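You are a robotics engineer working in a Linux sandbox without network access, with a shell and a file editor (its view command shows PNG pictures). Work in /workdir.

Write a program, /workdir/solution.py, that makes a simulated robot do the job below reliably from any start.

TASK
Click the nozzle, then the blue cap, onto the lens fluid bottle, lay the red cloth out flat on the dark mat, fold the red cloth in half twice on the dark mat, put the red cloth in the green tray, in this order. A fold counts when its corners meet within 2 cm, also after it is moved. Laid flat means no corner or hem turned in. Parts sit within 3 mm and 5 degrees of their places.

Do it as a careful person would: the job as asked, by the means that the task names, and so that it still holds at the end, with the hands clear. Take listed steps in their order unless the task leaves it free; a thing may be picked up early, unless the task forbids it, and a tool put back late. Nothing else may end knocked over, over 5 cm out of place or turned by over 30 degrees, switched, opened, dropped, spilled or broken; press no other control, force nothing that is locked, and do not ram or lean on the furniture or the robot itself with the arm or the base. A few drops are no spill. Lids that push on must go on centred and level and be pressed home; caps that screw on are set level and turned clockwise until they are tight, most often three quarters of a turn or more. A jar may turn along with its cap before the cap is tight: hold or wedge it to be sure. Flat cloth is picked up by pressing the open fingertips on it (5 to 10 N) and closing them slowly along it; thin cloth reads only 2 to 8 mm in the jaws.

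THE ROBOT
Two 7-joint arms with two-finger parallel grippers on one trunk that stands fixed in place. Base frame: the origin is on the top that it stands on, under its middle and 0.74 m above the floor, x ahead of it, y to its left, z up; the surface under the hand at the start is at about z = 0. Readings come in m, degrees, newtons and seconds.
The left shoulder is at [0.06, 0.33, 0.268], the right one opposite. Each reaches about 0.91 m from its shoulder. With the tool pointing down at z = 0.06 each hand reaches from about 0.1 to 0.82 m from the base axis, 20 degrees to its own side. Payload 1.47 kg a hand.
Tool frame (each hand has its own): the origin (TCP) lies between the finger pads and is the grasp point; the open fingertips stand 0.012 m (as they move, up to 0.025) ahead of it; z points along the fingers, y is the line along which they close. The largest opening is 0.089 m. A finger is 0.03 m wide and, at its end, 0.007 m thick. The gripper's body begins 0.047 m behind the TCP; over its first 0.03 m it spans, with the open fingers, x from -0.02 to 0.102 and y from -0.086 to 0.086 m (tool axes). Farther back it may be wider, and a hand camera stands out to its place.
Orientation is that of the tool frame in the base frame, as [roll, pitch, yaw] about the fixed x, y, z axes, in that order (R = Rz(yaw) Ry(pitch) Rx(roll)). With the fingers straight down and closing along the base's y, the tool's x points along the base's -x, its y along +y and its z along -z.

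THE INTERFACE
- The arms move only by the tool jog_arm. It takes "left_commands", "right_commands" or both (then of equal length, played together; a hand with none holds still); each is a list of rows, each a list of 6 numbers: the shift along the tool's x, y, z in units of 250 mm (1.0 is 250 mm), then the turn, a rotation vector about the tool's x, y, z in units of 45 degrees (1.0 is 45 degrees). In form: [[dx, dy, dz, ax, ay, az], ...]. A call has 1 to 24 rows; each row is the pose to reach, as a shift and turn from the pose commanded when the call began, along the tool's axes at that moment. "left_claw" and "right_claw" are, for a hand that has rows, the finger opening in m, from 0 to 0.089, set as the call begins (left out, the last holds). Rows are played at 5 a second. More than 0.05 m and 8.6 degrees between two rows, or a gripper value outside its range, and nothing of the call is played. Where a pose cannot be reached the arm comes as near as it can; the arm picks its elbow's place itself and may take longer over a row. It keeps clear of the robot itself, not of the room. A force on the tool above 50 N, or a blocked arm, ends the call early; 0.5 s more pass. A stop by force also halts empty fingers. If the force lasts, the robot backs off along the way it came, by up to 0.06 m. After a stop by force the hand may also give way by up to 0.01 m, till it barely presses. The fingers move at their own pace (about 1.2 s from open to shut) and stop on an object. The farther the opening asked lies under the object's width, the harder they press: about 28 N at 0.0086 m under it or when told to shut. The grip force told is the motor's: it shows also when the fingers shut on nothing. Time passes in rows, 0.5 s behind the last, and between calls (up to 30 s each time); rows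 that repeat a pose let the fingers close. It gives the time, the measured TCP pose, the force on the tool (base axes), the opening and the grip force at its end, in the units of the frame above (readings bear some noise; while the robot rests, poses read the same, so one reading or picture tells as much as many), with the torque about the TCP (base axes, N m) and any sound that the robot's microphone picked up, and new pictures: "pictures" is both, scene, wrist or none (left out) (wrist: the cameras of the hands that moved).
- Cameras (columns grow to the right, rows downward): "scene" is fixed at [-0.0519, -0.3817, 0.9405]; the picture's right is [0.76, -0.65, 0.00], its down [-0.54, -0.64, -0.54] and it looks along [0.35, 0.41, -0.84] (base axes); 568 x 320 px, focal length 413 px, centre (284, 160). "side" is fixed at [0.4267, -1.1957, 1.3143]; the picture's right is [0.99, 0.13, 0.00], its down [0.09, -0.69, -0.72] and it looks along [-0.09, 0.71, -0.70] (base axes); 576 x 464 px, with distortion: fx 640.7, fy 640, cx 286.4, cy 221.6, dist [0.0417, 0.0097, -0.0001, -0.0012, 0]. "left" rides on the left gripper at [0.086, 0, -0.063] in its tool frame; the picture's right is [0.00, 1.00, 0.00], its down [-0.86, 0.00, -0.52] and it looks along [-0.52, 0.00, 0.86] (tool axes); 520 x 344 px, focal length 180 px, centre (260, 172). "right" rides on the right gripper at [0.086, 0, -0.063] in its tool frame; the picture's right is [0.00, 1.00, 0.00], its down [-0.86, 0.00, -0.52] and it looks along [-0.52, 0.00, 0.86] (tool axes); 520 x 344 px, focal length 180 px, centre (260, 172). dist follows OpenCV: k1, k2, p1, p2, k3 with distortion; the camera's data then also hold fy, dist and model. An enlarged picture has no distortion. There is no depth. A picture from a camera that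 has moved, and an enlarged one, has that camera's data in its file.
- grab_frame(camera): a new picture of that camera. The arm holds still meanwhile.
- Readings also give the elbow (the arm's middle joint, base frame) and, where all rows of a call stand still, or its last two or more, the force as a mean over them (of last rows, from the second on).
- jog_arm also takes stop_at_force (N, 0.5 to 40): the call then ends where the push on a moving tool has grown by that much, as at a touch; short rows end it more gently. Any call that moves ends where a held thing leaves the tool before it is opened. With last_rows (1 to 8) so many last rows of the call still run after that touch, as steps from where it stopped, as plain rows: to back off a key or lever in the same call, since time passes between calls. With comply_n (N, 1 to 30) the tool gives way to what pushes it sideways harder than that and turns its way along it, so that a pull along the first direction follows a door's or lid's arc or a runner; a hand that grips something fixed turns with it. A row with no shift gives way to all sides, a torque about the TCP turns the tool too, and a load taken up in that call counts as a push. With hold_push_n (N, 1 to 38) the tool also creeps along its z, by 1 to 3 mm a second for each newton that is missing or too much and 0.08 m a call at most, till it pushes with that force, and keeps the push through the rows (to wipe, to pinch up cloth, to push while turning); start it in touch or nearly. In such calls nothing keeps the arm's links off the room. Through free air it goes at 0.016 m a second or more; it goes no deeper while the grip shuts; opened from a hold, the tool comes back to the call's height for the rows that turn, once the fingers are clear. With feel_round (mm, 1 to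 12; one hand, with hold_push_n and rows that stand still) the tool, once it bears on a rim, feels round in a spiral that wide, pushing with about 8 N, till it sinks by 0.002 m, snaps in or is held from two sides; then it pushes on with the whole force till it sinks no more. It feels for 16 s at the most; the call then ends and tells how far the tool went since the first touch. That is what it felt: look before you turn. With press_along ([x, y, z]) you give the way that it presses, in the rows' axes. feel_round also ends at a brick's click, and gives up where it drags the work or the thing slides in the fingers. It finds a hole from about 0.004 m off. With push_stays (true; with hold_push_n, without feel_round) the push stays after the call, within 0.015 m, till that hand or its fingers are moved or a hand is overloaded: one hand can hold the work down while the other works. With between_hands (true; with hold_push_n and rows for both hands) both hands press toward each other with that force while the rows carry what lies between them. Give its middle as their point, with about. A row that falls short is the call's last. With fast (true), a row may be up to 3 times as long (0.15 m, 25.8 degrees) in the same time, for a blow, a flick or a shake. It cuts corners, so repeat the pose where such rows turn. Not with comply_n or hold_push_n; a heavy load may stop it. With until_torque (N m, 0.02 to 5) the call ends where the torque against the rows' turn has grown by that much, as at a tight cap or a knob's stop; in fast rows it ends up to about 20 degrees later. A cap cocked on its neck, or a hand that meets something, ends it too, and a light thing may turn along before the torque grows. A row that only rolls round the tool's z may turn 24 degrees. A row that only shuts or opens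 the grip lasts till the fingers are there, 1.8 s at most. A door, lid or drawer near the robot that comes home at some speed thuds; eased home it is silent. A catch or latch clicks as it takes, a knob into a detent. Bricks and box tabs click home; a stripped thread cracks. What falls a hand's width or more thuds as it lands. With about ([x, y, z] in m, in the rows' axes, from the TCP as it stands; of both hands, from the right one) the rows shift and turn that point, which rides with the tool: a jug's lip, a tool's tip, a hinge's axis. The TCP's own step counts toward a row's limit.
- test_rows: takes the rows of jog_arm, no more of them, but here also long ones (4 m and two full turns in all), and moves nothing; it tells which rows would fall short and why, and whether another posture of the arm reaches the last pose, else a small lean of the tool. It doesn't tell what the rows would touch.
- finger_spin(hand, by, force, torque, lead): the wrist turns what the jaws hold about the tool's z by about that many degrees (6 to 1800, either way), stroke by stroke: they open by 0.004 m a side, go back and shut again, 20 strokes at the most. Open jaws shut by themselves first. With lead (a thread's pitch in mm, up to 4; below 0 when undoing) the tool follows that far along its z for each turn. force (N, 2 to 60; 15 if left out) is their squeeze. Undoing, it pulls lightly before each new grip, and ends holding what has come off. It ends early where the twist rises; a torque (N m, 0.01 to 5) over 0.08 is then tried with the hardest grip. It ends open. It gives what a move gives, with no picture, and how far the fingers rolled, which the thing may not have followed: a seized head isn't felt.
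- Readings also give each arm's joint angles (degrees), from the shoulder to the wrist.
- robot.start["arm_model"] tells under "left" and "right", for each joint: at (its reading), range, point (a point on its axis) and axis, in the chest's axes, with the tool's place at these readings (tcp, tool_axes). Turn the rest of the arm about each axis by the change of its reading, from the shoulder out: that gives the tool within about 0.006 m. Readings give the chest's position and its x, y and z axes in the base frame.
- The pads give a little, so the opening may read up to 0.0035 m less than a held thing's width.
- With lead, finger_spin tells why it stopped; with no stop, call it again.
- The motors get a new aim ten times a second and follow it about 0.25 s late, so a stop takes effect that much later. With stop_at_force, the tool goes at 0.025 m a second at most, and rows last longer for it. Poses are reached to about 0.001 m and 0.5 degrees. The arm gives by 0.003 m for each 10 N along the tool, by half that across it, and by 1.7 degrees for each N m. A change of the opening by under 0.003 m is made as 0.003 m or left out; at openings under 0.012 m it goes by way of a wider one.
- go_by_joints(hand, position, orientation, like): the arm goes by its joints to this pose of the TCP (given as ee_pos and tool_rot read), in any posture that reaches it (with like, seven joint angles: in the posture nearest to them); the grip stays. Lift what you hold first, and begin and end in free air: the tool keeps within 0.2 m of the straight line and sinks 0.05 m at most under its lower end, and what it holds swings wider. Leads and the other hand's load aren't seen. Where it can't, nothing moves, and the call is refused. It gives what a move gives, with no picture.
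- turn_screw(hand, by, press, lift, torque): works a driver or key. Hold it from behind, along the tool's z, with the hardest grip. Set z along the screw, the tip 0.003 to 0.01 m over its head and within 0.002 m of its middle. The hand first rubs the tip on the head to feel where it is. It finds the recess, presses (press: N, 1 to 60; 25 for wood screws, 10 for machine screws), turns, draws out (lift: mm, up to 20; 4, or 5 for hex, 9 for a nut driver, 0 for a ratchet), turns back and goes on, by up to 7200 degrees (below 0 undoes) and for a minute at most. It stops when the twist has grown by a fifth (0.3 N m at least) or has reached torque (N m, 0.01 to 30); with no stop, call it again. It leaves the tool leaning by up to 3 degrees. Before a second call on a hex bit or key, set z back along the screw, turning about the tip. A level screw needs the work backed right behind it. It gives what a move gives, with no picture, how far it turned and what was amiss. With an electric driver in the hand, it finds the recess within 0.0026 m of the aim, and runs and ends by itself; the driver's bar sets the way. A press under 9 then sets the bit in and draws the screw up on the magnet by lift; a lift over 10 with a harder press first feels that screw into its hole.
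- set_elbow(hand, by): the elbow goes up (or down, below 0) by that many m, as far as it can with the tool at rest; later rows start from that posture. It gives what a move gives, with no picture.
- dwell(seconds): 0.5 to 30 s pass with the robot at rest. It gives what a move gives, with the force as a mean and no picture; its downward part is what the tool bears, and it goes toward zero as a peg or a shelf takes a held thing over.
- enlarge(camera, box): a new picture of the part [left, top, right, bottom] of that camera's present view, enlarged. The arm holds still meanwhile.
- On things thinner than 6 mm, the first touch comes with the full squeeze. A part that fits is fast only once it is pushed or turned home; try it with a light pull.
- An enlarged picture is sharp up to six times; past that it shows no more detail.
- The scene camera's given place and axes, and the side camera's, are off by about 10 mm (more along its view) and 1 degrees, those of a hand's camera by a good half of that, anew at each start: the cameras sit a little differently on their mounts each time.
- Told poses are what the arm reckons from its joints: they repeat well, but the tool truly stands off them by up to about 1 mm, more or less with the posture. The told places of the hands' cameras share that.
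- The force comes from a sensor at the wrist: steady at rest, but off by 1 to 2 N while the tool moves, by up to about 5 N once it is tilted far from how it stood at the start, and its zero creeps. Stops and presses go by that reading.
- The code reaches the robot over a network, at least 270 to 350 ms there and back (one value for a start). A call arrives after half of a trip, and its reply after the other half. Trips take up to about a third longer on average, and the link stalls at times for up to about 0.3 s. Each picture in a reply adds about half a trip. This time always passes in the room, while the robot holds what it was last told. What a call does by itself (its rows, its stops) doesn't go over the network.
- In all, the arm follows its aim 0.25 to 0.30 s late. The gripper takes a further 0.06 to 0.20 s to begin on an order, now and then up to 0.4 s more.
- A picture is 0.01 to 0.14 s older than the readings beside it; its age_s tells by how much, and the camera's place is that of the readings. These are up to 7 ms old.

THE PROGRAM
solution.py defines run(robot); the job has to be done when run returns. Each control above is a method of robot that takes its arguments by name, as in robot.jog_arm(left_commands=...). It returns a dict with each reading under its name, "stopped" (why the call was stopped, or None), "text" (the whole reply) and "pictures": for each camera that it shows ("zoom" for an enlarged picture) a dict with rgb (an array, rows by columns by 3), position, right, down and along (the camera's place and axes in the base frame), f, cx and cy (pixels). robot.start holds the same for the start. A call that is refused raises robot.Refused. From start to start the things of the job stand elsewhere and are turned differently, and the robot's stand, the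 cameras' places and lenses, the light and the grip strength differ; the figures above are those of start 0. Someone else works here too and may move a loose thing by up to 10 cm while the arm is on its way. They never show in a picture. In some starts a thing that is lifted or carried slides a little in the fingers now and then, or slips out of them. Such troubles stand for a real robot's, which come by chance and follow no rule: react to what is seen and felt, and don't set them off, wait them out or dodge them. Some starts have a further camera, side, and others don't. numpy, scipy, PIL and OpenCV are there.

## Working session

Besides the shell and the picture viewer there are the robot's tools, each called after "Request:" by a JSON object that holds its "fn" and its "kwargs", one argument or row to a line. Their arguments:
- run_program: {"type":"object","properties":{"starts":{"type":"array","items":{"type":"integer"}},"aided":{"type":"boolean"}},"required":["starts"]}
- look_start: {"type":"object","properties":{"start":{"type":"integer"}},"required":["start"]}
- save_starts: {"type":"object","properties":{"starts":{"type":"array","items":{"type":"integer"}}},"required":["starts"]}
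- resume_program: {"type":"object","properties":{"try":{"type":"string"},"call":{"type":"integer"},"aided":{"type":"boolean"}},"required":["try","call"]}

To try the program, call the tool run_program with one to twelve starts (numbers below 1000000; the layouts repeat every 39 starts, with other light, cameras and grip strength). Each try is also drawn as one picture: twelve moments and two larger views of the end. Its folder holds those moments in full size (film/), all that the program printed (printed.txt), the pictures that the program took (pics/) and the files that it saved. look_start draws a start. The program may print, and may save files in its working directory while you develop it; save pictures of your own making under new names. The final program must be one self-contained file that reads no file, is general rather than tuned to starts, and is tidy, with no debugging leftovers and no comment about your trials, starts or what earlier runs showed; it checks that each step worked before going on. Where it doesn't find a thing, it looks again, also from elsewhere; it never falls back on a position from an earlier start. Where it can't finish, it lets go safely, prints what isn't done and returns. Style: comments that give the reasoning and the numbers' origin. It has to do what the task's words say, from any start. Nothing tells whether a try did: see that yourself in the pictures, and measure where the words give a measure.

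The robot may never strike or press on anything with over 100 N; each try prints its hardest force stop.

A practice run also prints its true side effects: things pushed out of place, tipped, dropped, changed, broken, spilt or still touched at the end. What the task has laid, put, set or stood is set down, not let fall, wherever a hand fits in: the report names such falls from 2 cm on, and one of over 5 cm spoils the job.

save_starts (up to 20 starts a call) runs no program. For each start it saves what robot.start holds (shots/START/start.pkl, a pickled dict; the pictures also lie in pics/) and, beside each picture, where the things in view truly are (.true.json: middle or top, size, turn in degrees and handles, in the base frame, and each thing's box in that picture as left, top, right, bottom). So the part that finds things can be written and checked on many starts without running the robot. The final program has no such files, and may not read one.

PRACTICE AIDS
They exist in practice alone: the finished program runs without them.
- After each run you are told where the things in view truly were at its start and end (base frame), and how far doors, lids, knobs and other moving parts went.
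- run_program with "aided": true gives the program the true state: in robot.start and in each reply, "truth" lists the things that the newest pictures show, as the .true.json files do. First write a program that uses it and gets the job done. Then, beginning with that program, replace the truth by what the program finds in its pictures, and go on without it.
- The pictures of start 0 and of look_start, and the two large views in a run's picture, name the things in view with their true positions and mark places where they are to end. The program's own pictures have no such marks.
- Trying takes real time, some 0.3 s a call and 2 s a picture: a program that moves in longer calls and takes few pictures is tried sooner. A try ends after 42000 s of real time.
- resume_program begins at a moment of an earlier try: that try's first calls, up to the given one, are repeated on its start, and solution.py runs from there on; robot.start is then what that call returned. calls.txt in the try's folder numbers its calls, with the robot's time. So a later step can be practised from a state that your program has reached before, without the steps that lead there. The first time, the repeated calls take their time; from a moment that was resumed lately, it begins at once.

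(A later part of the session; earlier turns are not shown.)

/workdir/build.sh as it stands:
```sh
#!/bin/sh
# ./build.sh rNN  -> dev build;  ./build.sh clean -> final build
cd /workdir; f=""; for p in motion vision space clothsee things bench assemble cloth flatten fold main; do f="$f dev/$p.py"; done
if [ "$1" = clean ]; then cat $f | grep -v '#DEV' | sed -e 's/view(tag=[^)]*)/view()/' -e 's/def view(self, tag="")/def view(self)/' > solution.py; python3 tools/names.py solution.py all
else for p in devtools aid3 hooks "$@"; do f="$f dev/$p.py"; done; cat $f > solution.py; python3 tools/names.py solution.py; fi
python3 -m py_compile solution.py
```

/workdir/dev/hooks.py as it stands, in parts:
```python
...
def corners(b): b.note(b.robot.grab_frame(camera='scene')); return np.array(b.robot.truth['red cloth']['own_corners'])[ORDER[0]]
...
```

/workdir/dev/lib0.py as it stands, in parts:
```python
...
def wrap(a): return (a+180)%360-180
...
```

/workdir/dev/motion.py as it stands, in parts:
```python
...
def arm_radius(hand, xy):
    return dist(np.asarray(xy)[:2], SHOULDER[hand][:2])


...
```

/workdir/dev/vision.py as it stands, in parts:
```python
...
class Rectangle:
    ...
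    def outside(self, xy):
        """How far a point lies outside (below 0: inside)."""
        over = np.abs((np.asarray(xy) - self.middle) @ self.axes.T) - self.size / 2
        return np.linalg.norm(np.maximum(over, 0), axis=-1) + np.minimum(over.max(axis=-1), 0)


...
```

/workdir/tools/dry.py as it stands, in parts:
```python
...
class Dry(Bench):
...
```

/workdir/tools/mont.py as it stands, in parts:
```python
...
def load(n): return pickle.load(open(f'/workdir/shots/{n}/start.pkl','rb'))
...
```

```bash
cd /workdir; cat dev/motion.py
```

```text
import collections
import itertools
import re

import cv2
import numpy as np
from scipy import ndimage, optimize
from scipy.spatial.transform import Rotation

HANDS = ("left", "right")
OTHER = {"left": "right", "right": "left"}
SHOULDER = {"left": np.array([0.06, 0.33, 0.268]), "right": np.array([0.06, -0.33, 0.268])}
ROW_TIME = 0.2      # rows are played at 5 a second
MAX_ROWS = 24       # rows in one call
OPEN = 0.089        # largest opening of the jaws


class Failed(Exception):
    """A step did not work; the message says which."""


class Setback(Exception):
    """A move on the cloth went amiss; the hands are free again, and it can be tried anew."""


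def unit(v):
    v = np.asarray(v, float)
    return v / max(np.linalg.norm(v), 1e-12)


def dist(a, b):
    return float(np.linalg.norm(np.subtract(a, b)))


def azimuth(v):
    return float(np.degrees(np.arctan2(v[1], v[0])))


def heading(degrees):
    return np.array([np.cos(np.radians(degrees)), np.sin(np.radians(degrees))])


def left_of(v):
    return np.array([-v[1], v[0]])


def wrap(degrees, period=360.0):
    return (degrees + period / 2) % period - period / 2


class Pose:
    """A pose of the tool: the TCP, the azimuth of the camera's side (yaw), and a lean.

    The yaw is not wrapped, so it also says which way round the wrist has to turn. The lean is a
    level vector, in degrees, toward which the fingers point away from straight down.
    """

    def __init__(self, xy, z, yaw, lean=(0.0, 0.0)):
        self.p = np.array([xy[0], xy[1], z], float)
        self.yaw = float(yaw)
        self.lean = np.array(lean, float)

    @property
    def xy(self):
        return self.p[:2]

    @property
    def z(self):
        return self.p[2]

    @property
    def R(self):
        tip = Rotation.from_rotvec([self.lean[1], -self.lean[0], 0.0], degrees=True)
        return (tip * Rotation.from_euler("xyz", [180, 0, self.yaw], degrees=True)).as_matrix()

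    @staticmethod
    def from_matrix(p, R, yaw_near):
        lean = unit(R[:2, 2]) * np.degrees(np.arccos(np.clip(-R[2, 2], -1, 1)))
        upright = Rotation.from_rotvec([-lean[1], lean[0], 0.0], degrees=True).as_matrix() @ R
        return Pose(p, p[2], yaw_near + wrap(azimuth(upright[:, 0]) - yaw_near), lean)

    def but(self, xy=None, z=None, yaw=None, lean=None):
        return Pose(self.xy if xy is None else xy, self.z if z is None else z,
                    self.yaw if yaw is None else yaw, self.lean if lean is None else lean)

    def toward(self, other, t):
        p = self.p + (other.p - self.p) * t
        return Pose(p, p[2], self.yaw + (other.yaw - self.yaw) * t,
                    self.lean + (other.lean - self.lean) * t)


def arm_azimuth(hand, xy):
    return azimuth(np.asarray(xy)[:2] - SHOULDER[hand][:2])


def arm_radius(hand, xy):
    return dist(np.asarray(xy)[:2], SHOULDER[hand][:2])


def wrist_yaw(hand, xy, yaw, period=360.0):
    """The equal of this yaw that leaves the last joint nearest the middle of its range."""
    middle = arm_azimuth(hand, xy)
    return middle + wrap(yaw - middle, period)


def stretch(hand, pose):
    """Distance from shoulder to wrist centre (arm model: 0.247 m up the tool, 0.076 m inward)."""
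    along = pose.R[:, 2]
    flange = pose.p - 0.247 * along - SHOULDER[hand]
    return float(np.linalg.norm(flange - 0.076 * unit(flange - along * (flange @ along))))


def within_reach(hand, pose):
    """The pose, leant outward or inward as far as the arm needs.

    By the arm model the wrist can be 0.135 to 0.649 m from the shoulder; these limits leave some bend.
    """
    outward = heading(arm_azimuth(hand, pose.xy)) * (1 if stretch(hand, pose) > 0.4 else -1)
    for lean in range(0, 70, 2):
        leant = pose.but(lean=pose.lean + outward * lean)
        if 0.155 < stretch(hand, leant) < 0.62:
            break
    return leant


class Arms:
    """The robot's two arms, moved in base coordinates."""

    def __init__(self, robot):
        self.robot = robot
        self.reading = robot.start
        self.aim = {hand: self.measured(hand) for hand in HANDS}
        self.pushed = set()
        self.snaps = 0

    def note(self, reply):
        if "left_ee_pos" in reply:
            self.reading = reply
            self.snaps += reply["text"].count("snap")
        return reply

    def measured(self, hand):
        p = np.array(self.reading[hand + "_ee_pos"], float)
        R = Rotation.from_euler("xyz", self.reading[hand + "_tool_rot"], degrees=True).as_matrix()
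        # The last joint tells which turn the wrist is on; the two arms are mirror images.
        joint = self.reading[hand + "_joint angles"][6]
        return Pose.from_matrix(p, R, arm_azimuth(hand, p) + (joint if hand == "left" else -joint))

    def opening(self, hand):
        return self.reading[hand + "_grip_width"]

    def force(self, hand):
        return np.array(self.reading[hand + "_contact_force"], float)

    def rows(self, hand, poses):
        p, R = self.aim[hand].p, self.aim[hand].R
        return [[*map(float, R.T @ (pose.p - p) / 0.25),
                 *map(float, Rotation.from_matrix(R.T @ pose.R).as_rotvec(degrees=True) / 45)]
                for pose in poses]

    def play(self, paths, claw=None, **options):
        """Play equally long lists of poses, one a row. True if they were all reached."""
        first = 0
        while first < len(next(iter(paths.values()))):
            call = dict(options)
            for hand, path in paths.items():
                call[hand + "_commands"] = self.rows(hand, path[first:first + MAX_ROWS])
                if claw is not None and first == 0:
                    call[hand + "_claw"] = float(claw)
            reply = self.note(self.robot.jog_arm(**call))
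            cut = bool(reply["stopped"]) or "out of reach" in reply["text"]
            for hand, path in paths.items():
                # A held push leaves the commanded pose deeper than the tool, by an untold amount;
                # the two agree again once the tool has been moved into free air.
                last = path[first:first + MAX_ROWS][-1]
                if "hold_push_n" in options:
                    self.pushed.add(hand)
                    last = self.measured(hand)
                elif hand in self.pushed and last.z > self.aim[hand].z + 0.01:
                    self.pushed.remove(hand)
                    last = self.measured(hand)
                self.aim[hand] = self.measured(hand) if cut else last
            # The robot also tells of a lost thing when fingers merely come off one; the grips are checked afterwards.
            lost = re.search(r"row (\d+) [^:]*: the held thing left", reply["text"])
            if lost:
                rest = {hand: path[first + int(lost[1]) - 1:] for hand, path in paths.items()}
                lead = self.paths({hand: path[0] for hand, path in rest.items()}, 0.15, 30)
                return self.play({hand: lead[hand] + rest[hand][1:] for hand in paths}, **options)
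            if cut:
                return False
            first += MAX_ROWS
        return True

    def paths(self, goals, speed, turn):
        """Rows that go through poses (a pose or a list for each hand) in straight lines, the hands in step."""
        paths = {hand: [self.aim[hand]] for hand in goals}
        for leg in zip(*(goal if isinstance(goal, list) else [goal] for goal in goals.values())):
            starts = [path[-1] for path in paths.values()]
            seconds = max(max(dist(a.p, b.p) / speed, (abs(a.yaw - b.yaw) + dist(a.lean, b.lean)) / turn)
                          for a, b in zip(starts, leg))
            count = max(1, int(np.ceil(seconds / ROW_TIME)))
            for path, a, b in zip(paths.values(), starts, leg):
                path += [a.toward(b, step / count) for step in range(1, count + 1)]
        return {hand: path[1:] for hand, path in paths.items()}

    def move(self, goals, speed=0.22, turn=40.0, rest=0, **options):
        """Go through poses at so many m and degrees a second, and rest for so many rows."""
        return self.play({hand: path + path[-1:] * rest for hand, path in self.paths(goals, speed, turn).items()}, **options)

    def can_go(self, goals):
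        """Whether the robot, by its own reckoning, could go through these poses from here."""
        reply = self.robot.test_rows(**{hand + "_commands": self.rows(hand, path) for hand, path in goals.items()})
        LOG("TEST", reply["text"][:230])  #DEV
        return "would fall short" not in reply["text"]

    def swing(self, hand, pose):
        """Go through free air by the joints, to the posture with the elbow straight up.

        Left to themselves over many moves, the elbows wander outward until they meet a wall.
        """
        side = 1 if hand == "right" else -1
        bearing, radius = arm_azimuth(hand, pose.xy), arm_radius(hand, pose.xy)
        # Shoulder, elbow and wrist pitch need only be rough; these hold for a hand held high.
        like = [side * bearing, 170 * (radius - 0.47), 0, 195 - 190 * radius, 0, 75, side * (bearing - pose.yaw)]
        turn = Rotation.from_matrix(pose.R).as_euler("xyz", degrees=True)
        reply = self.note(self.robot.go_by_joints(hand=hand, position=pose.p.tolist(), orientation=turn.tolist(),
                                                  like=[float(angle) for angle in like]))
        self.aim[hand] = self.measured(hand)
        self.pushed.discard(hand)
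        return not reply["stopped"]

    def stay(self, hands, rows=1, **options):
        return self.play({hand: [self.aim[hand]] * rows for hand in hands}, **options)
```

```bash
cd /workdir; cat tools/dry.py | head -40; cat > tools/dry6.py <<'EOF'
import sys
exec(open('/workdir/tools/dry.py').read().split("if __name__")[0])
for st in range(39):
    b=Dry(st); r=b.room
    print(st,'M',r.mat.middle.round(3),'T',r.tray.middle.round(3),'yaw %.0f'%wrap(r.tray.yaw,90),'T-M',(r.tray.middle-r.mat.middle).round(3),'gap %.3f'%r.mat.outside(r.tray.corners()).min(),'rL %.2f rR %.2f'%(arm_radius('left',r.tray.middle),arm_radius('right',r.tray.middle)),'bottle',(r.things['bottle']).round(2))
EOF
./build.sh r41 >/dev/null; python3 tools/dry6.py
```

```text
import sys,json,glob,time,os,pickle,collections
os.chdir('/tmp'); g={}; exec(open('/workdir/solution.py').read(),g); globals().update(g)
out=[]; g['LOG']=lambda *a:out.append(' '.join(map(str,a)))
for n in ('mark','offsets','sort_corners','keep','peek','lag'): g[n]=lambda *a,**k:None
g['V'].now['bare']=(0.04,0.013,0.004)
class Dry(Bench):
    def __init__(s,start):
        T={}
        for f in glob.glob(f'/workdir/shots/{start%39}/pics/*.true.json'):
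            for t in json.load(open(f))['things']: T[t['name']]=t
        r=s.room=Room(); r.mat=Rectangle(T['dark mat']['top'][:2],0,(0.45,0.5)); r.tray=Rectangle(T['green tray']['centre'][:2],T['green tray']['yaw'],(0.222,0.222)); r.things=dict(bottle=np.array(T['lens fluid bottle']['centre'][:2]),cloth=0)
        s.parking={'left':Pose((0.26,max(0.48,r.mat.middle[1]+0.36)),0.28,10),'right':Pose((0.33,-0.27),0.30,0)}; s.aim=dict(s.parking); s.worst=1; s.reading=collections.defaultdict(float)
    def play(s,paths,claw=None,**o):
        for i in range(0,len(next(iter(paths.values()))),2):
            m=s.room.margin({**s.aim,**{h:p[i] for h,p in paths.items()}})
            if m<s.worst: s.worst=m; s.at={h:(p[i].p.round(2),round(p[i].yaw)) for h,p in paths.items()}
        for h,p in paths.items(): s.aim[h]=p[-1]
        return True
    def go(s,h,p): s.aim[h]=p; return True
    def can_go(s,g): return True
    def touch(s,h,p,t=0): s.aim[h]=p
    def opening(s,h): return 0.003
if __name__=='__main__':
  for f in sorted(glob.glob('/workdir/runs/%s*/data.pkl'%sys.argv[1])):
    st=int(f.split('start')[1].split('/')[0]); row=[]
    for d in pickle.load(open(f,'rb')):
        if 'mid' not in d: continue
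        b=Dry(st); sh=find_cloth(Picture(d['pic'],d['mount']),b.room.mat,d['mid'],0.26); C=np.array(d['truth']['own_corners'])
        for t in sh.tips: q=np.linalg.norm(C[:,:2]-t.xy,axis=1); t.k=int(np.argmin(q)) if q.min()<0.011 else None
        b=Dry(st); fl=Flattener(b); fo=Folder(b); out.clear(); V.now['stand']=True; t0=time.time()
        fo.view=lambda tag:sh
        if d['tag']=='strip': r=('F2' if fo.fold_again(sh,heading(35)) is not None else 'noF2')
        elif d['tag']=='packet': r=('T'+[l for l in out if l.startswith('CARRY')][0][10:] if fo.to_tray(sh,heading(-60)) is not None else 'noT')
        elif d['tag']=='flat':
            it=iter([sh]); fl.view=lambda tag:next(it)
            try: fl.lay_flat(); r='F1' if fo.fold_once(sh) is not None else 'noF1'
            except StopIteration:
                p=[l for l in out if l.startswith(('PAIR','SWEEP','SLIDE'))]; r=('sw'+'x'*(len(p)-1) if p[-1].startswith('SW') else 'SLIDE' if p[-1].startswith('SL') else 'p'+''.join(x[0] for x in p[-1].split()[1:3])+('o' if 'True' in p[-1] else '')) if p else 'fetch'
        else: continue
        if len(row)>15 and r[0] in 'ps': continue
0 M [0.405 0.23 ] T [ 0.554 -0.075] yaw 17 T-M [ 0.149 -0.305] gap -0.019 rL 0.64 rR 0.56 bottle [ 0.31 -0.1 ]
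1 M [0.355 0.23 ] T [ 0.499 -0.165] yaw 12 T-M [ 0.144 -0.395] gap 0.014 rL 0.66 rR 0.47 bottle [ 0.26 -0.08]
2 M [0.405 0.13 ] T [ 0.564 -0.263] yaw 8 T-M [ 0.159 -0.393] gap 0.033 rL 0.78 rR 0.51 bottle [ 0.34 -0.17]
3 M [0.405 0.18 ] T [ 0.601 -0.198] yaw -1 T-M [ 0.196 -0.378] gap 0.015 rL 0.76 rR 0.56 bottle [ 0.36 -0.09]
4 M [0.405 0.18 ] T [ 0.546 -0.214] yaw 5 T-M [ 0.141 -0.394] gap 0.029 rL 0.73 rR 0.50 bottle [ 0.33 -0.09]
5 M [0.405 0.18 ] T [ 0.523 -0.09 ] yaw 6 T-M [ 0.118 -0.27 ] gap -0.079 rL 0.63 rR 0.52 bottle [0.13 0.04]
6 M [0.405 0.08 ] T [ 0.594 -0.203] yaw 2 T-M [ 0.189 -0.283] gap -0.074 rL 0.75 rR 0.55 bottle [ 0.09 -0.08]
7 M [0.355 0.18 ] T [ 0.527 -0.219] yaw -25 T-M [ 0.172 -0.399] gap 0.001 rL 0.72 rR 0.48 bottle [ 0.28 -0.09]
8 M [0.405 0.18 ] T [ 0.548 -0.124] yaw 16 T-M [ 0.143 -0.304] gap -0.022 rL 0.67 rR 0.53 bottle [ 0.14 -0.05]
9 M [0.405 0.18 ] T [ 0.584 -0.097] yaw 20 T-M [ 0.179 -0.277] gap -0.039 rL 0.68 rR 0.57 bottle [ 0.3  -0.08]
10 M [0.355 0.23 ] T [ 0.526 -0.136] yaw -4 T-M [ 0.171 -0.366] gap -0.002 rL 0.66 rR 0.50 bottle [ 0.24 -0.1 ]
11 M [0.405 0.23 ] T [ 0.576 -0.104] yaw 1 T-M [ 0.171 -0.334] gap -0.025 rL 0.67 rR 0.56 bottle [ 0.4  -0.06]
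12 M [0.355 0.23 ] T [ 0.472 -0.157] yaw 5 T-M [ 0.117 -0.387] gap 0.017 rL 0.64 rR 0.45 bottle [ 0.28 -0.05]
13 M [0.355 0.23 ] T [ 0.546 -0.085] yaw 10 T-M [ 0.191 -0.315] gap -0.025 rL 0.64 rR 0.54 bottle [ 0.07 -0.14]
14 M [0.405 0.18 ] T [ 0.564 -0.127] yaw -1 T-M [ 0.159 -0.307] gap -0.056 rL 0.68 rR 0.54 bottle [ 0.36 -0.19]
15 M [0.355 0.13 ] T [ 0.478 -0.17 ] yaw -16 T-M [ 0.123 -0.3  ] gap -0.087 rL 0.65 rR 0.45 bottle [ 0.13 -0.22]
16 M [0.405 0.23 ] T [ 0.571 -0.143] yaw 27 T-M [ 0.166 -0.373] gap -0.010 rL 0.70 rR 0.54 bottle [ 0.32 -0.03]
17 M [0.355 0.23 ] T [ 0.506 -0.099] yaw 26 T-M [ 0.151 -0.329] gap -0.023 rL 0.62 rR 0.50 bottle [ 0.29 -0.05]
18 M [0.405 0.18 ] T [ 0.546 -0.173] yaw 10 T-M [ 0.141 -0.353] gap 0.006 rL 0.70 rR 0.51 bottle [ 0.34 -0.11]
19 M [0.405 0.18 ] T [ 0.569 -0.175] yaw 23 T-M [ 0.164 -0.355] gap -0.002 rL 0.72 rR 0.53 bottle [ 0.21 -0.08]
20 M [0.355 0.23 ] T [ 0.495 -0.1  ] yaw 12 T-M [ 0.14 -0.33] gap -0.005 rL 0.61 rR 0.49 bottle [ 0.2 -0.1]
21 M [0.405 0.18 ] T [ 0.546 -0.159] yaw -20 T-M [ 0.141 -0.339] gap -0.053 rL 0.69 rR 0.52 bottle [ 0.03 -0.1 ]
22 M [0.405 0.23 ] T [ 0.514 -0.052] yaw -3 T-M [ 0.109 -0.282] gap -0.085 rL 0.59 rR 0.53 bottle [ 0.32 -0.14]
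23 M [0.405 0.08 ] T [ 0.528 -0.346] yaw 0 T-M [ 0.123 -0.426] gap 0.065 rL 0.82 rR 0.47 bottle [ 0.26 -0.2 ]
24 M [0.355 0.23 ] T [ 0.515 -0.084] yaw 34 T-M [ 0.16  -0.314] gap -0.035 rL 0.62 rR 0.52 bottle [ 0.25 -0.06]
25 M [0.355 0.23 ] T [ 0.515 -0.124] yaw 20 T-M [ 0.16  -0.354] gap 0.001 rL 0.64 rR 0.50 bottle [ 0.31 -0.04]
26 M [0.405 0.18 ] T [ 0.537 -0.179] yaw 13 T-M [ 0.132 -0.359] gap -0.010 rL 0.70 rR 0.50 bottle [ 0.13 -0.02]
27 M [0.355 0.23 ] T [ 0.497 -0.106] yaw 21 T-M [ 0.142 -0.336] gap -0.019 rL 0.62 rR 0.49 bottle [ 0.23 -0.03]
28 M [0.355 0.23 ] T [ 0.527 -0.166] yaw -5 T-M [ 0.172 -0.396] gap 0.026 rL 0.68 rR 0.49 bottle [ 0.22 -0.05]
29 M [0.405 0.08 ] T [ 0.539 -0.22 ] yaw -21 T-M [ 0.134 -0.3  ] gap -0.093 rL 0.73 rR 0.49 bottle [ 0.09 -0.15]
30 M [0.405 0.13 ] T [ 0.446 -0.148] yaw -10 T-M [ 0.041 -0.278] gap -0.101 rL 0.61 rR 0.43 bottle [ 0.12 -0.23]
31 M [0.405 0.18 ] T [ 0.543 -0.151] yaw -8 T-M [ 0.138 -0.331] gap -0.044 rL 0.68 rR 0.52 bottle [0.1  0.03]
32 M [0.405 0.18 ] T [ 0.538 -0.159] yaw -9 T-M [ 0.133 -0.339] gap -0.038 rL 0.68 rR 0.51 bottle [ 0.32 -0.1 ]
33 M [0.405 0.18 ] T [ 0.574 -0.094] yaw -17 T-M [ 0.169 -0.274] gap -0.115 rL 0.67 rR 0.57 bottle [ 0.12 -0.12]
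34 M [0.355 0.23 ] T [ 0.509 -0.05 ] yaw -20 T-M [ 0.154 -0.28 ] gap -0.112 rL 0.59 rR 0.53 bottle [ 0.28 -0.11]
35 M [0.405 0.23 ] T [ 0.572 -0.104] yaw 18 T-M [ 0.167 -0.334] gap 0.013 rL 0.67 rR 0.56 bottle [ 0.37 -0.11]
36 M [0.405 0.18 ] T [ 0.58  -0.223] yaw 3 T-M [ 0.175 -0.403] gap 0.048 rL 0.76 rR 0.53 bottle [ 0.38 -0.12]
37 M [0.405 0.23 ] T [ 0.599 -0.119] yaw 7 T-M [ 0.194 -0.349] gap 0.002 rL 0.70 rR 0.58 bottle [ 0.32 -0.06]
38 M [0.405 0.23 ] T [ 0.586 -0.086] yaw 10 T-M [ 0.181 -0.316] gap -0.024 rL 0.67 rR 0.58 bottle [ 0.17 -0.12]
```

View /workdir/start0/pics/000_side.png

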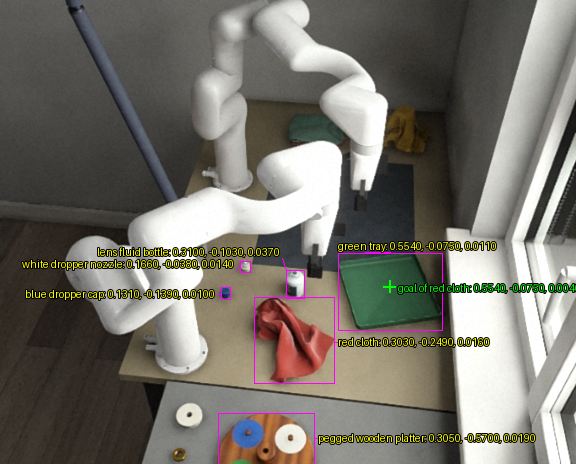

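```bash
cd /workdir; for r in 081 082 083; do for d in runs/${r}_*; do echo "$d: $(tail -1 $d/printed.txt | cut -c1-200)"; done; done; cat tools/st.sh; cat dev/r42.py dev/res2.py
```

```text
runs/081_start0: | flat7 S7 P12 <C> P8 <A> P8 <B> P8 T11 t563
runs/081_start1: | flat9 S6 P22! <B> P18! <C> x <A> P64! T67! t718
runs/081_start10: | flat7 S6 P15 <B> P11 <C> x <A> P75! T146! t578
runs/081_start14: | flat8 S5 P15! <A> P13! <B> P14! <C> P13 T13 t636
runs/081_start15: t510
runs/081_start16: | flat7 S6 P16 <A> P11 <B> P12 <C> P13 T11 t616
runs/081_start18: t504
runs/081_start24: | flat6 S5 P17 <A> P13 <B> P9 <C> x T66 t531
runs/081_start26: | flat8 S9 P27! <C> P20! <A> P18! <B> P23! T20! t631
runs/081_start7: | flat5 S5 P16! <B> P15! <C> P12 <A> P11 T10 t496
runs/081_start8: | flat6 S5 P15 <C> P11 <A> P11 <B> P16 T11 t578
runs/081_start9: | flat7 S6 P26! <A> P26! <B> P19! <C> P23! T20! t576
runs/082_start11: | flat4 S7 P33! P24! P17! P20! T13! T17! T15! t612
runs/082_start12: | flat19 S20 P45! P41! P43! T22! T23! T23! T22! t1187
runs/082_start13: | flat6 S4 P13 T8 t399
runs/082_start19: | flat9 S5 P21! P13! P15! T11 t672
runs/082_start2: | flat18 S20 P73! P69! P77! t1516
runs/082_start22: | flat4 S10 P24! P16 T13 t411
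runs/082_start23: | flat23 S19 P23! P18 T13 t1389
runs/082_start25: | flat7 S5 P43! P37! P32! P31! T13 t542
runs/082_start3: | flat5 S4 P19! P22! P16! P18! P17! T9! T7! T7! T7! T7! T8! t716
runs/082_start4: | flat9 S8 P16 T11 t545
runs/082_start5: | flat11 S9 P74! P75! T59 t640
runs/082_start6: | flat8 S9 P17! P16! P19! P20! T20! T20! T20! T20! t777
runs/083_start11: | flat4 S5 P24! P21! P11 T14! t451
runs/083_start22: t592
runs/083_start25: t586
runs/083_start26: | flat6 S6 P12 T11 t418
runs/083_start3: t584
runs/083_start5: | flat6 S8 P34! P31! P26! P27! T26! T17! t590
runs/083_start6: t620
runs/083_start7: | flat8 S6 P10 T9 t556
runs/083_start9: | flat6 S5 P28! P22 T15! t481
#!/bin/sh
# st.sh RUN starts...
r=$1; shift
for s in "$@"; do echo "== $s"; grep -E "^ST |^PICK|STAGE (packet|tray|strip)|OFF (hung|rel).* 1 |^PACKET" /workdir/runs/${r}_start$s/log.txt | sed -e 's/| at.*w/w/' -e 's/Place(middle=array//' -e 's/floor=[0-9.]*)//' -e 's/  */ /g' -e 's/| OI.*ptp [0-9]*//'; done
RESUME='082_start5'
def experiment(fo,closed,s):
    b=fo.bench; shape=fo.view_strip(closed); e=heading(azimuth(closed)-90); V.now.update(s)
    ORDER[2]=sorted(range(4),key=lambda k:((shape.C[k,:2]-shape.middle)@e<0,shape.C[k,2]))
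    front=fo.fold_again(shape,closed); shape=fo.view_packet(front); result(fo,shape,'packet')
    for k in range(s.get('n',1)):
        front=fo.move_packet(shape,front,'left',fo.places_on_mat()); shape=fo.view_packet(front); result(fo,shape,'packet')
    if s.get('tray'): fo.stow(shape,front)
import glob,os,re
def resume(robot):
    run='/workdir/runs/'+RESUME; log=open(run+'/log.txt').read()
    b=Bench(Spy(robot)); r=b.room
    l=[l for l in log.split('\n') if l.startswith('CALIB')][-1]; b.mounts=eval(l[l.index('{'):],{'array':np.array}); mid=np.array(re.findall(r'\[([^\]]*)\]',l)[0].split(),float); r.mat=Rectangle(mid,0,(.45,.5))
    l=[l for l in log.split('\n') if l.startswith('TRAY')][0]; r.tray=Rectangle(np.array(re.findall(r'\[([^\]]*)\]',l)[0].split(),float),float(l.split(']')[1].split()[0]),(.222,.222))
    b.note(b.robot.grab_frame(camera='scene')); T=b.robot.truth; s=int(run.split('start')[-1])%39
    for f in glob.glob(f'/workdir/shots/{s}/pics/*.true.json'):
        for q in json.load(open(f))['things']: T.setdefault(q['name'],q)
    r.things['bottle']=np.array(T['lens fluid bottle']['centre'][:2]); r.things['cloth']=np.array(T['red cloth']['centre'][:2])
    b.parking['left']=Pose((0.26,max(0.48,mid[1]+0.36)),0.28,10); V.seed=0
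    f=[l for l in log.split('\n') if l.startswith('FOLD1')]
    return b,heading(float(f[0].split()[1])-90)
def pop():
    L=[l for l in open('/workdir/queue.txt') if l.strip()]; open('/workdir/queue.txt','w').writelines(L[1:]); return eval('dict(%s)'%L[0]),L[0].strip()
def run(robot):
    b,closed=resume(robot); spec,text=pop(); LOG('SPEC',text); print(text); fo=Folder(b)
    try: experiment(fo,closed,spec)
    except Exception: LOG("EXC", traceback.format_exc()); print("BUG")
    finish(b)
```

```bash
cd /workdir; cat > /tmp/cz.py <<'EOF'
import glob,pickle,numpy as np,re
for d in sorted(glob.glob('/workdir/runs/08[0123]_*')):
    try: D=pickle.load(open(d+'/data.pkl','rb'))
    except Exception as e: continue
    k=[i for i,x in enumerate(D) if x['tag']=='strip']
    if not k: continue
    F=np.array(D[k[0]-1]['truth']['own_corners']); S=np.array(D[k[0]]['truth']['own_corners'])
    m=F.mean(0); o=[int(np.argmax((F-m)[:,:2]@v)) for v in ((1,-1),(-1,-1),(-1,1),(1,1))]
    log=open(d+'/log.txt').read(); h=re.findall(r'ST hung\s+way([^|]*)',log); f1=re.findall(r'FOLD1 \d+ \[[^\]]*\] (-?\d+)',log)
    print(d[-11:],'b',f1[0],'flat z',(F[o,2]*1000).round().astype(int),'strip z',(S[o,2]*1000).round().astype(int),'hung',h[0] if h else '',open(d+'/printed.txt').read().strip().split('\n')[-1][:50])
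EOF
python3 /tmp/cz.py
```

```text
/080_start1 b 178 flat z [1 5 1 1] strip z [2 8 5 2] hung  | flat10 S21! t563
080_start10 b 90 flat z [1 3 1 4] strip z [1 2 1 1] hung   12  25 -21 -17  | flat6 S22 P30! P54! T60! T92! t476
080_start14 b 90 flat z [1 1 1 2] strip z [1 2 1 1] hung    9  15 -14 -10  | flat4 S4 P19! P18! T17! T14! t423
080_start18 b 91 flat z [1 1 1 1] strip z [1 1 1 1] hung   10  15 -14 -11  | flat4 S7 P9 P10 T9 T9 t466
080_start24 b 178 flat z [2 1 1 1] strip z [3 2 1 1] hung   16  19 -24 -10  | flat6 S2 P29! P33! T20! t564
080_start26 b 91 flat z [4 1 1 1] strip z [1 1 1 1] hung    8  15 -13 -10  | flat4 S9 P17! P20! T20! T9 t424
/080_start7 b 176 flat z [14  1  1  1] strip z [18  1  1  2] hung    2  16 -10  -8  | flat5 S17 P37 P36 T17 T16! t442
/080_start8 b 96 flat z [1 1 1 1] strip z [1 2 1 1] hung    5  11  -9  -7  | flat5 S4 P20! P16 T12 T11 t446
/080_start9 b 92 flat z [1 1 1 1] strip z [1 2 2 1] hung   15  10 -15 -10  | flat11 S5 P71! P85! T79! T77! t664
/081_start0 b 95 flat z [1 2 1 1] strip z [1 4 1 1] hung    6   9  -9  -7  | flat7 S7 P12 <C> P8 <A> P8 <B> P8 T11 t563
/081_start1 b 91 flat z [ 1  1  3 14] strip z [1 1 4 1] hung    9  12 -16  -5  | flat9 S6 P22! <B> P18! <C> x <A> P64! T67! t718
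081_start10 b 88 flat z [1 1 1 3] strip z [5 7 3 1] hung   12  14 -19  -7  | flat7 S6 P15 <B> P11 <C> x <A> P75! T146! t578
081_start14 b 91 flat z [1 1 3 1] strip z [1 2 6 2] hung   11  11 -12  -9  | flat8 S5 P15! <A> P13! <B> P14! <C> P13 T13 t636
081_start16 b 94 flat z [1 1 3 1] strip z [2 2 5 1] hung   10  16 -19  -8  | flat7 S6 P16 <A> P11 <B> P12 <C> P13 T11 t616
081_start24 b 91 flat z [7 1 1 1] strip z [1 3 2 1] hung   12  20 -19 -13  | flat6 S5 P17 <A> P13 <B> P9 <C> x T66 t531
081_start26 b 89 flat z [1 1 1 1] strip z [1 1 3 1] hung    8  10  -9  -8  | flat8 S9 P27! <C> P20! <A> P18! <B> P23! T20! t6
/081_start7 b 89 flat z [1 1 1 1] strip z [1 2 2 1] hung   12  15 -16 -11  | flat5 S5 P16! <B> P15! <C> P12 <A> P11 T10 t496
/081_start8 b 90 flat z [1 2 6 1] strip z [1 3 6 4] hung   14  18 -17 -14  | flat6 S5 P15 <C> P11 <A> P11 <B> P16 T11 t578
/081_start9 b 94 flat z [1 1 3 1] strip z [1 1 5 1] hung    7  11 -14  -3  | flat7 S6 P26! <A> P26! <B> P19! <C> P23! T20! t5
082_start11 b 90 flat z [1 1 1 4] strip z [1 2 1 1] hung    7   6  -8  -5  | flat4 S7 P33! P24! P17! P20! T13! T17! T15! t612
082_start12 b 178 flat z [14  5  1  1] strip z [21  5  1  7] hung   -0  17 -11  -6  | flat19 S20 P45! P41! P43! T22! T23! T23! T22! t1
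082_start13 b 89 flat z [1 1 1 1] strip z [4 4 2 2] hung   12  16 -15 -13  | flat6 S4 P13 T8 t399
082_start19 b 86 flat z [1 1 1 1] strip z [1 2 6 4] hung   11  12 -15  -8  | flat9 S5 P21! P13! P15! T11 t672
/082_start2 b 92 flat z [ 1 16  1  1] strip z [ 7 25  5  4] hung    7  27 -15 -18  | flat18 S20 P73! P69! P77! t1516
082_start22 b 87 flat z [1 3 1 1] strip z [2 6 2 1] hung   10  26 -20 -16  | flat4 S10 P24! P16 T13 t411
082_start23 b 86 flat z [4 4 1 1] strip z [ 2 11  4  3] hung   11  22 -19 -14  | flat23 S19 P23! P18 T13 t1389
082_start25 b 92 flat z [4 1 1 1] strip z [1 3 2 1] hung    5  17 -12  -9  | flat7 S5 P43! P37! P32! P31! T13 t542
/082_start3 b 92 flat z [1 1 1 5] strip z [1 2 2 1] hung   -0  15 -14  -0  | flat5 S4 P19! P22! P16! P18! P17! T9! T7! T7! T7
/082_start4 b 91 flat z [3 5 1 1] strip z [1 8 2 1] hung    8  19 -16 -11  | flat9 S8 P16 T11 t545
/082_start5 b 94 flat z [1 8 1 1] strip z [ 4 12  2  1] hung    7  22 -17 -12  | flat11 S9 P74! P75! T59 t640
/082_start6 b 81 flat z [1 1 2 1] strip z [1 1 3 1] hung    8  13 -18  -3  | flat8 S9 P17! P16! P19! P20! T20! T20! T20! T20!
083_start11 b 90 flat z [1 1 1 4] strip z [1 1 2 1] hung   11   9 -12  -8  | flat4 S5 P24! P21! P11 T14! t451
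083_start26 b 88 flat z [1 3 1 1] strip z [1 5 2 1] hung   10  15 -13 -13  | flat6 S6 P12 T11 t418
/083_start5 b 91 flat z [1 6 1 1] strip z [1 8 1 1] hung    5  17 -17  -5  | flat6 S8 P34! P31! P26! P27! T26! T17! t590
/083_start7 b 91 flat z [4 1 1 1] strip z [1 1 2 1] hung   10  15 -13 -12  | flat8 S6 P10 T9 t556
/083_start9 b 83 flat z [1 1 1 1] strip z [1 1 3 1] hung    8   8 -14  -3  | flat6 S5 P28! P22 T15! t481
```

```bash
cd /workdir; cp dev/fold.py dev/fold_v18.py; cp dev/cloth.py dev/cloth_v11.py; cp dev/main.py dev/main_v6.py; sed -n 1,200p dev/bench.py
```

```text
FINGERTIP = 0.025   # nearly shut, the fingertips stand this far ahead of the TCP
CLEAR = 0.20        # at this height the fingers pass over everything on the table
NEAR = 0.42         # this near its shoulder a hand can swing and turn clear of the wall
# Views of the table before the robot (hand, place and height of the camera, yaw), each wrist turned three ways.
SURVEY = (("right", (0.36, 0.0), 0.36, -80), ("right", (0.26, -0.03), 0.40, 10), ("right", (0.28, 0.03), 0.42, 100),
          ("left", (0.38, 0.18), 0.45, 0), ("left", (0.36, 0.12), 0.36, -100), ("left", (0.38, 0.25), 0.40, 90))


def drawn_in(hand, pose):
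    return pose.but(xy=SHOULDER[hand][:2] + NEAR * heading(arm_azimuth(hand, pose.xy)), z=min(pose.z, 0.35), lean=(0, 0))


def by_fingertips(hand, xy, yaw, lean=(0.0, 0.0)):
    """The pose whose shut fingertips touch the table at xy."""
    pose = within_reach(hand, Pose(xy, FINGERTIP, wrist_yaw(hand, xy, yaw), lean))
    return pose.but(xy=pose.xy - FINGERTIP * pose.R[:2, 2])


def astride(hand, xy, yaw, lean=(0.0, 0.0)):
    """The pose whose open fingertips touch the table to both sides of xy.

    For reach it may only lean along the gap between them, or one finger would stay in the air. It
    then stands on the fingers' rear corners, 15 mm from their middle, so it goes forward for that.
    """
    yaw = wrist_yaw(hand, xy, yaw)
    for more in sorted(range(-39, 40, 3), key=abs):
        pose = Pose(xy + heading(yaw) * np.clip(more / 600, -0.01, 0.01), FINGERTIP, yaw, lean + heading(yaw) * more)
        pose = pose.but(xy=pose.xy - FINGERTIP * pose.R[:2, 2])
        if 0.148 < stretch(hand, pose) < 0.635:
            return pose
    return Pose(xy, FINGERTIP, yaw, lean)


class Bench(Arms):
    """The arms with their cameras, and what they have found out about the table."""

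    def __init__(self, robot):
        super().__init__(robot)
        self.room = Room()
        self.mounts = {hand: np.zeros(6) for hand in HANDS}
        # Where a hand waits: high, on its own side, out of the other hand's way and view.
        self.parking = {"left": Pose((0.26, 0.48), 0.28, 10), "right": Pose((0.33, -0.27), 0.30, 0)}

    def go(self, hand, pose):
        """Take an empty hand to a pose high over the table, with its fingers open. True if it got there."""
        if self.aim[hand].z < CLEAR - 0.01 or self.opening(hand) < OPEN - 0.005:
            self.move({hand: self.aim[hand].but(z=max(CLEAR, self.aim[hand].z))}, claw=OPEN)
        stops = [pose]
        if self.room.mat is not None and self.arc_room(hand, self.aim[hand], pose) < 0.02:
            stops = [drawn_in(hand, end) for end in (self.aim[hand], pose) if arm_radius(hand, end.xy) > NEAR + 0.01] + stops
        for stop in stops:
            try:
                if not self.swing(hand, stop):
                    return False
            except self.robot.Refused:
                if self.room.mat is None or self.room.before_wall(body(hand, within_reach(hand, stop))) > 0:
                    self.move({hand: within_reach(hand, stop)}, rest=1, stop_at_force=15)
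        return dist(self.aim[hand].p, pose.p) < 0.015

    def arc_room(self, hand, a, b):
        """Going by its joints, a hand swings round its shoulder; how far from the wall does it stay at the least?"""
        radius = max(arm_radius(hand, a.xy), arm_radius(hand, b.xy))
        bearings = np.linspace(arm_azimuth(hand, a.xy), arm_azimuth(hand, b.xy), 9)
        poses = [a.toward(b, t).but(xy=SHOULDER[hand][:2] + radius * heading(bearing))
                 for t, bearing in zip(np.linspace(0, 1, 9), bearings)]
        return min(self.room.before_wall(body(hand, pose)[:9]) for pose in poses)

    def park(self, hand):
        if dist(self.aim[hand].p, self.parking[hand].p) > 0.01:
            self.go(hand, self.parking[hand])

    def picture(self, hand):
        """A new picture. The camera's told place strays from the told tool by a millimetre, so it is worked out anew."""
        data = self.note(self.robot.grab_frame(camera=hand))["pictures"][hand]
        pose = self.measured(hand)
        return Picture({**data, "position": pose.p + pose.R @ CAMERA_IN_TOOL}, self.mounts[hand])

    def close_up(self, hand, picture, points, border=8):
        """An enlarged picture of the part of the present view that holds these points."""
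        pixels = picture.project(points)
        low = np.maximum(pixels.min(axis=0) - border, 0)
        high = np.minimum(pixels.max(axis=0) + border, picture.rgb.shape[1::-1])
        box = [int(edge) for edge in (*low, *high)]
        data = self.robot.enlarge(camera=hand, box=box)["pictures"]["zoom"]
        return Picture({**data, "position": picture.data["position"]}, self.mounts[hand])

    def look(self, hand, xy, height, yaw):
        if self.room.mat is not None:
            # The walls behind the mat and to its left leave no room to look from farther out.
            xy = np.minimum(xy, self.room.mat.middle + (0.17, 0.25))
        # Nor can the arm fold up so far as to look down close by its shoulder.
        xy = xy + heading(arm_azimuth(hand, xy)) * max(0.2 - arm_radius(hand, xy), 0)
        self.park(OTHER[hand])
        self.go(hand, camera_over(hand, xy, height, yaw))
        return self.picture(hand)

    def survey(self):
        """Find the mat and the tray, and calibrate both hand cameras on the mat's edges."""
        self.park("left")
        views = []
        for aside in (0.0, -0.06, 0.06):
            for hand, (x, y), height, yaw in SURVEY:
                views.append((hand, self.look(hand, (x, y + aside), height, yaw).data))
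            mat = find_mat([Picture(data) for _, data in views])
            if mat is not None:
                mounts, mat, error = calibrate(views, mat)
                LOG("CALIB", error, mat.middle, mat.size, mounts)  #DEV
                if error < 0.6 and dist(mat.size, MAT_SIZE) < 0.015:
                    self.mounts, self.room.mat = mounts, mat
                    self.parking["left"] = Pose((0.26, max(0.48, mat.middle[1] + 0.36)), 0.28, 10)
                    return self.find_tray()
        raise Failed("the dark mat is nowhere in sight")

    def find_tray(self):
        """Look for the tray beside the mat, and measure it from straight above."""
        mat = self.room.mat
        around = mat.middle + (0.1, -0.35) if self.room.tray is None else self.room.tray.middle
        for turn in (0, 0, -30, 30, 0):
            tray = spot_tray(self.look("right", around, 0.42, turn), mat)
            if tray is None:
                around = around + (-0.06, turn / 200)
            elif dist(tray.middle, around) < 0.07 and np.abs(tray.size - TRAY_SIZE).max() < 0.012:
                self.room.tray = Rectangle(tray.middle, tray.yaw, (TRAY_SIZE, TRAY_SIZE))
                LOG("TRAY", tray.middle, tray.yaw, tray.size, tr(self, "green tray"))  #DEV
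                return
            else:
                around = np.minimum(tray.middle, mat.middle + 0.2)
        # With the cloth over its rim the tray can't be measured, and its last place stands.
        if self.room.tray is None:
            raise Failed("the green tray is nowhere in sight")

    def touch(self, hand, pose, thickness=0.012):
        """Lower the hand at this place until the fingertips meet what lies there, no thicker than told."""
        # The force reading wavers while the tool moves, so a stop in mid-air is no touch.
        for _ in range(3):
            self.move({hand: pose.but(z=FINGERTIP - 0.02)}, speed=0.025, stop_at_force=3)
            if self.aim[hand].z < FINGERTIP + thickness:
                return True
        return False

    def shift(self, hands, by=(0.0, 0.0), up=0.0, **options):
        return self.move({hand: self.aim[hand].but(xy=self.aim[hand].xy + by, z=self.aim[hand].z + up)
                          for hand in hands}, **options)

    def rise(self, hands, z=CLEAR, **options):
        return self.move({hand: within_reach(hand, self.aim[hand].but(z=z)) for hand in hands}, **options)
```

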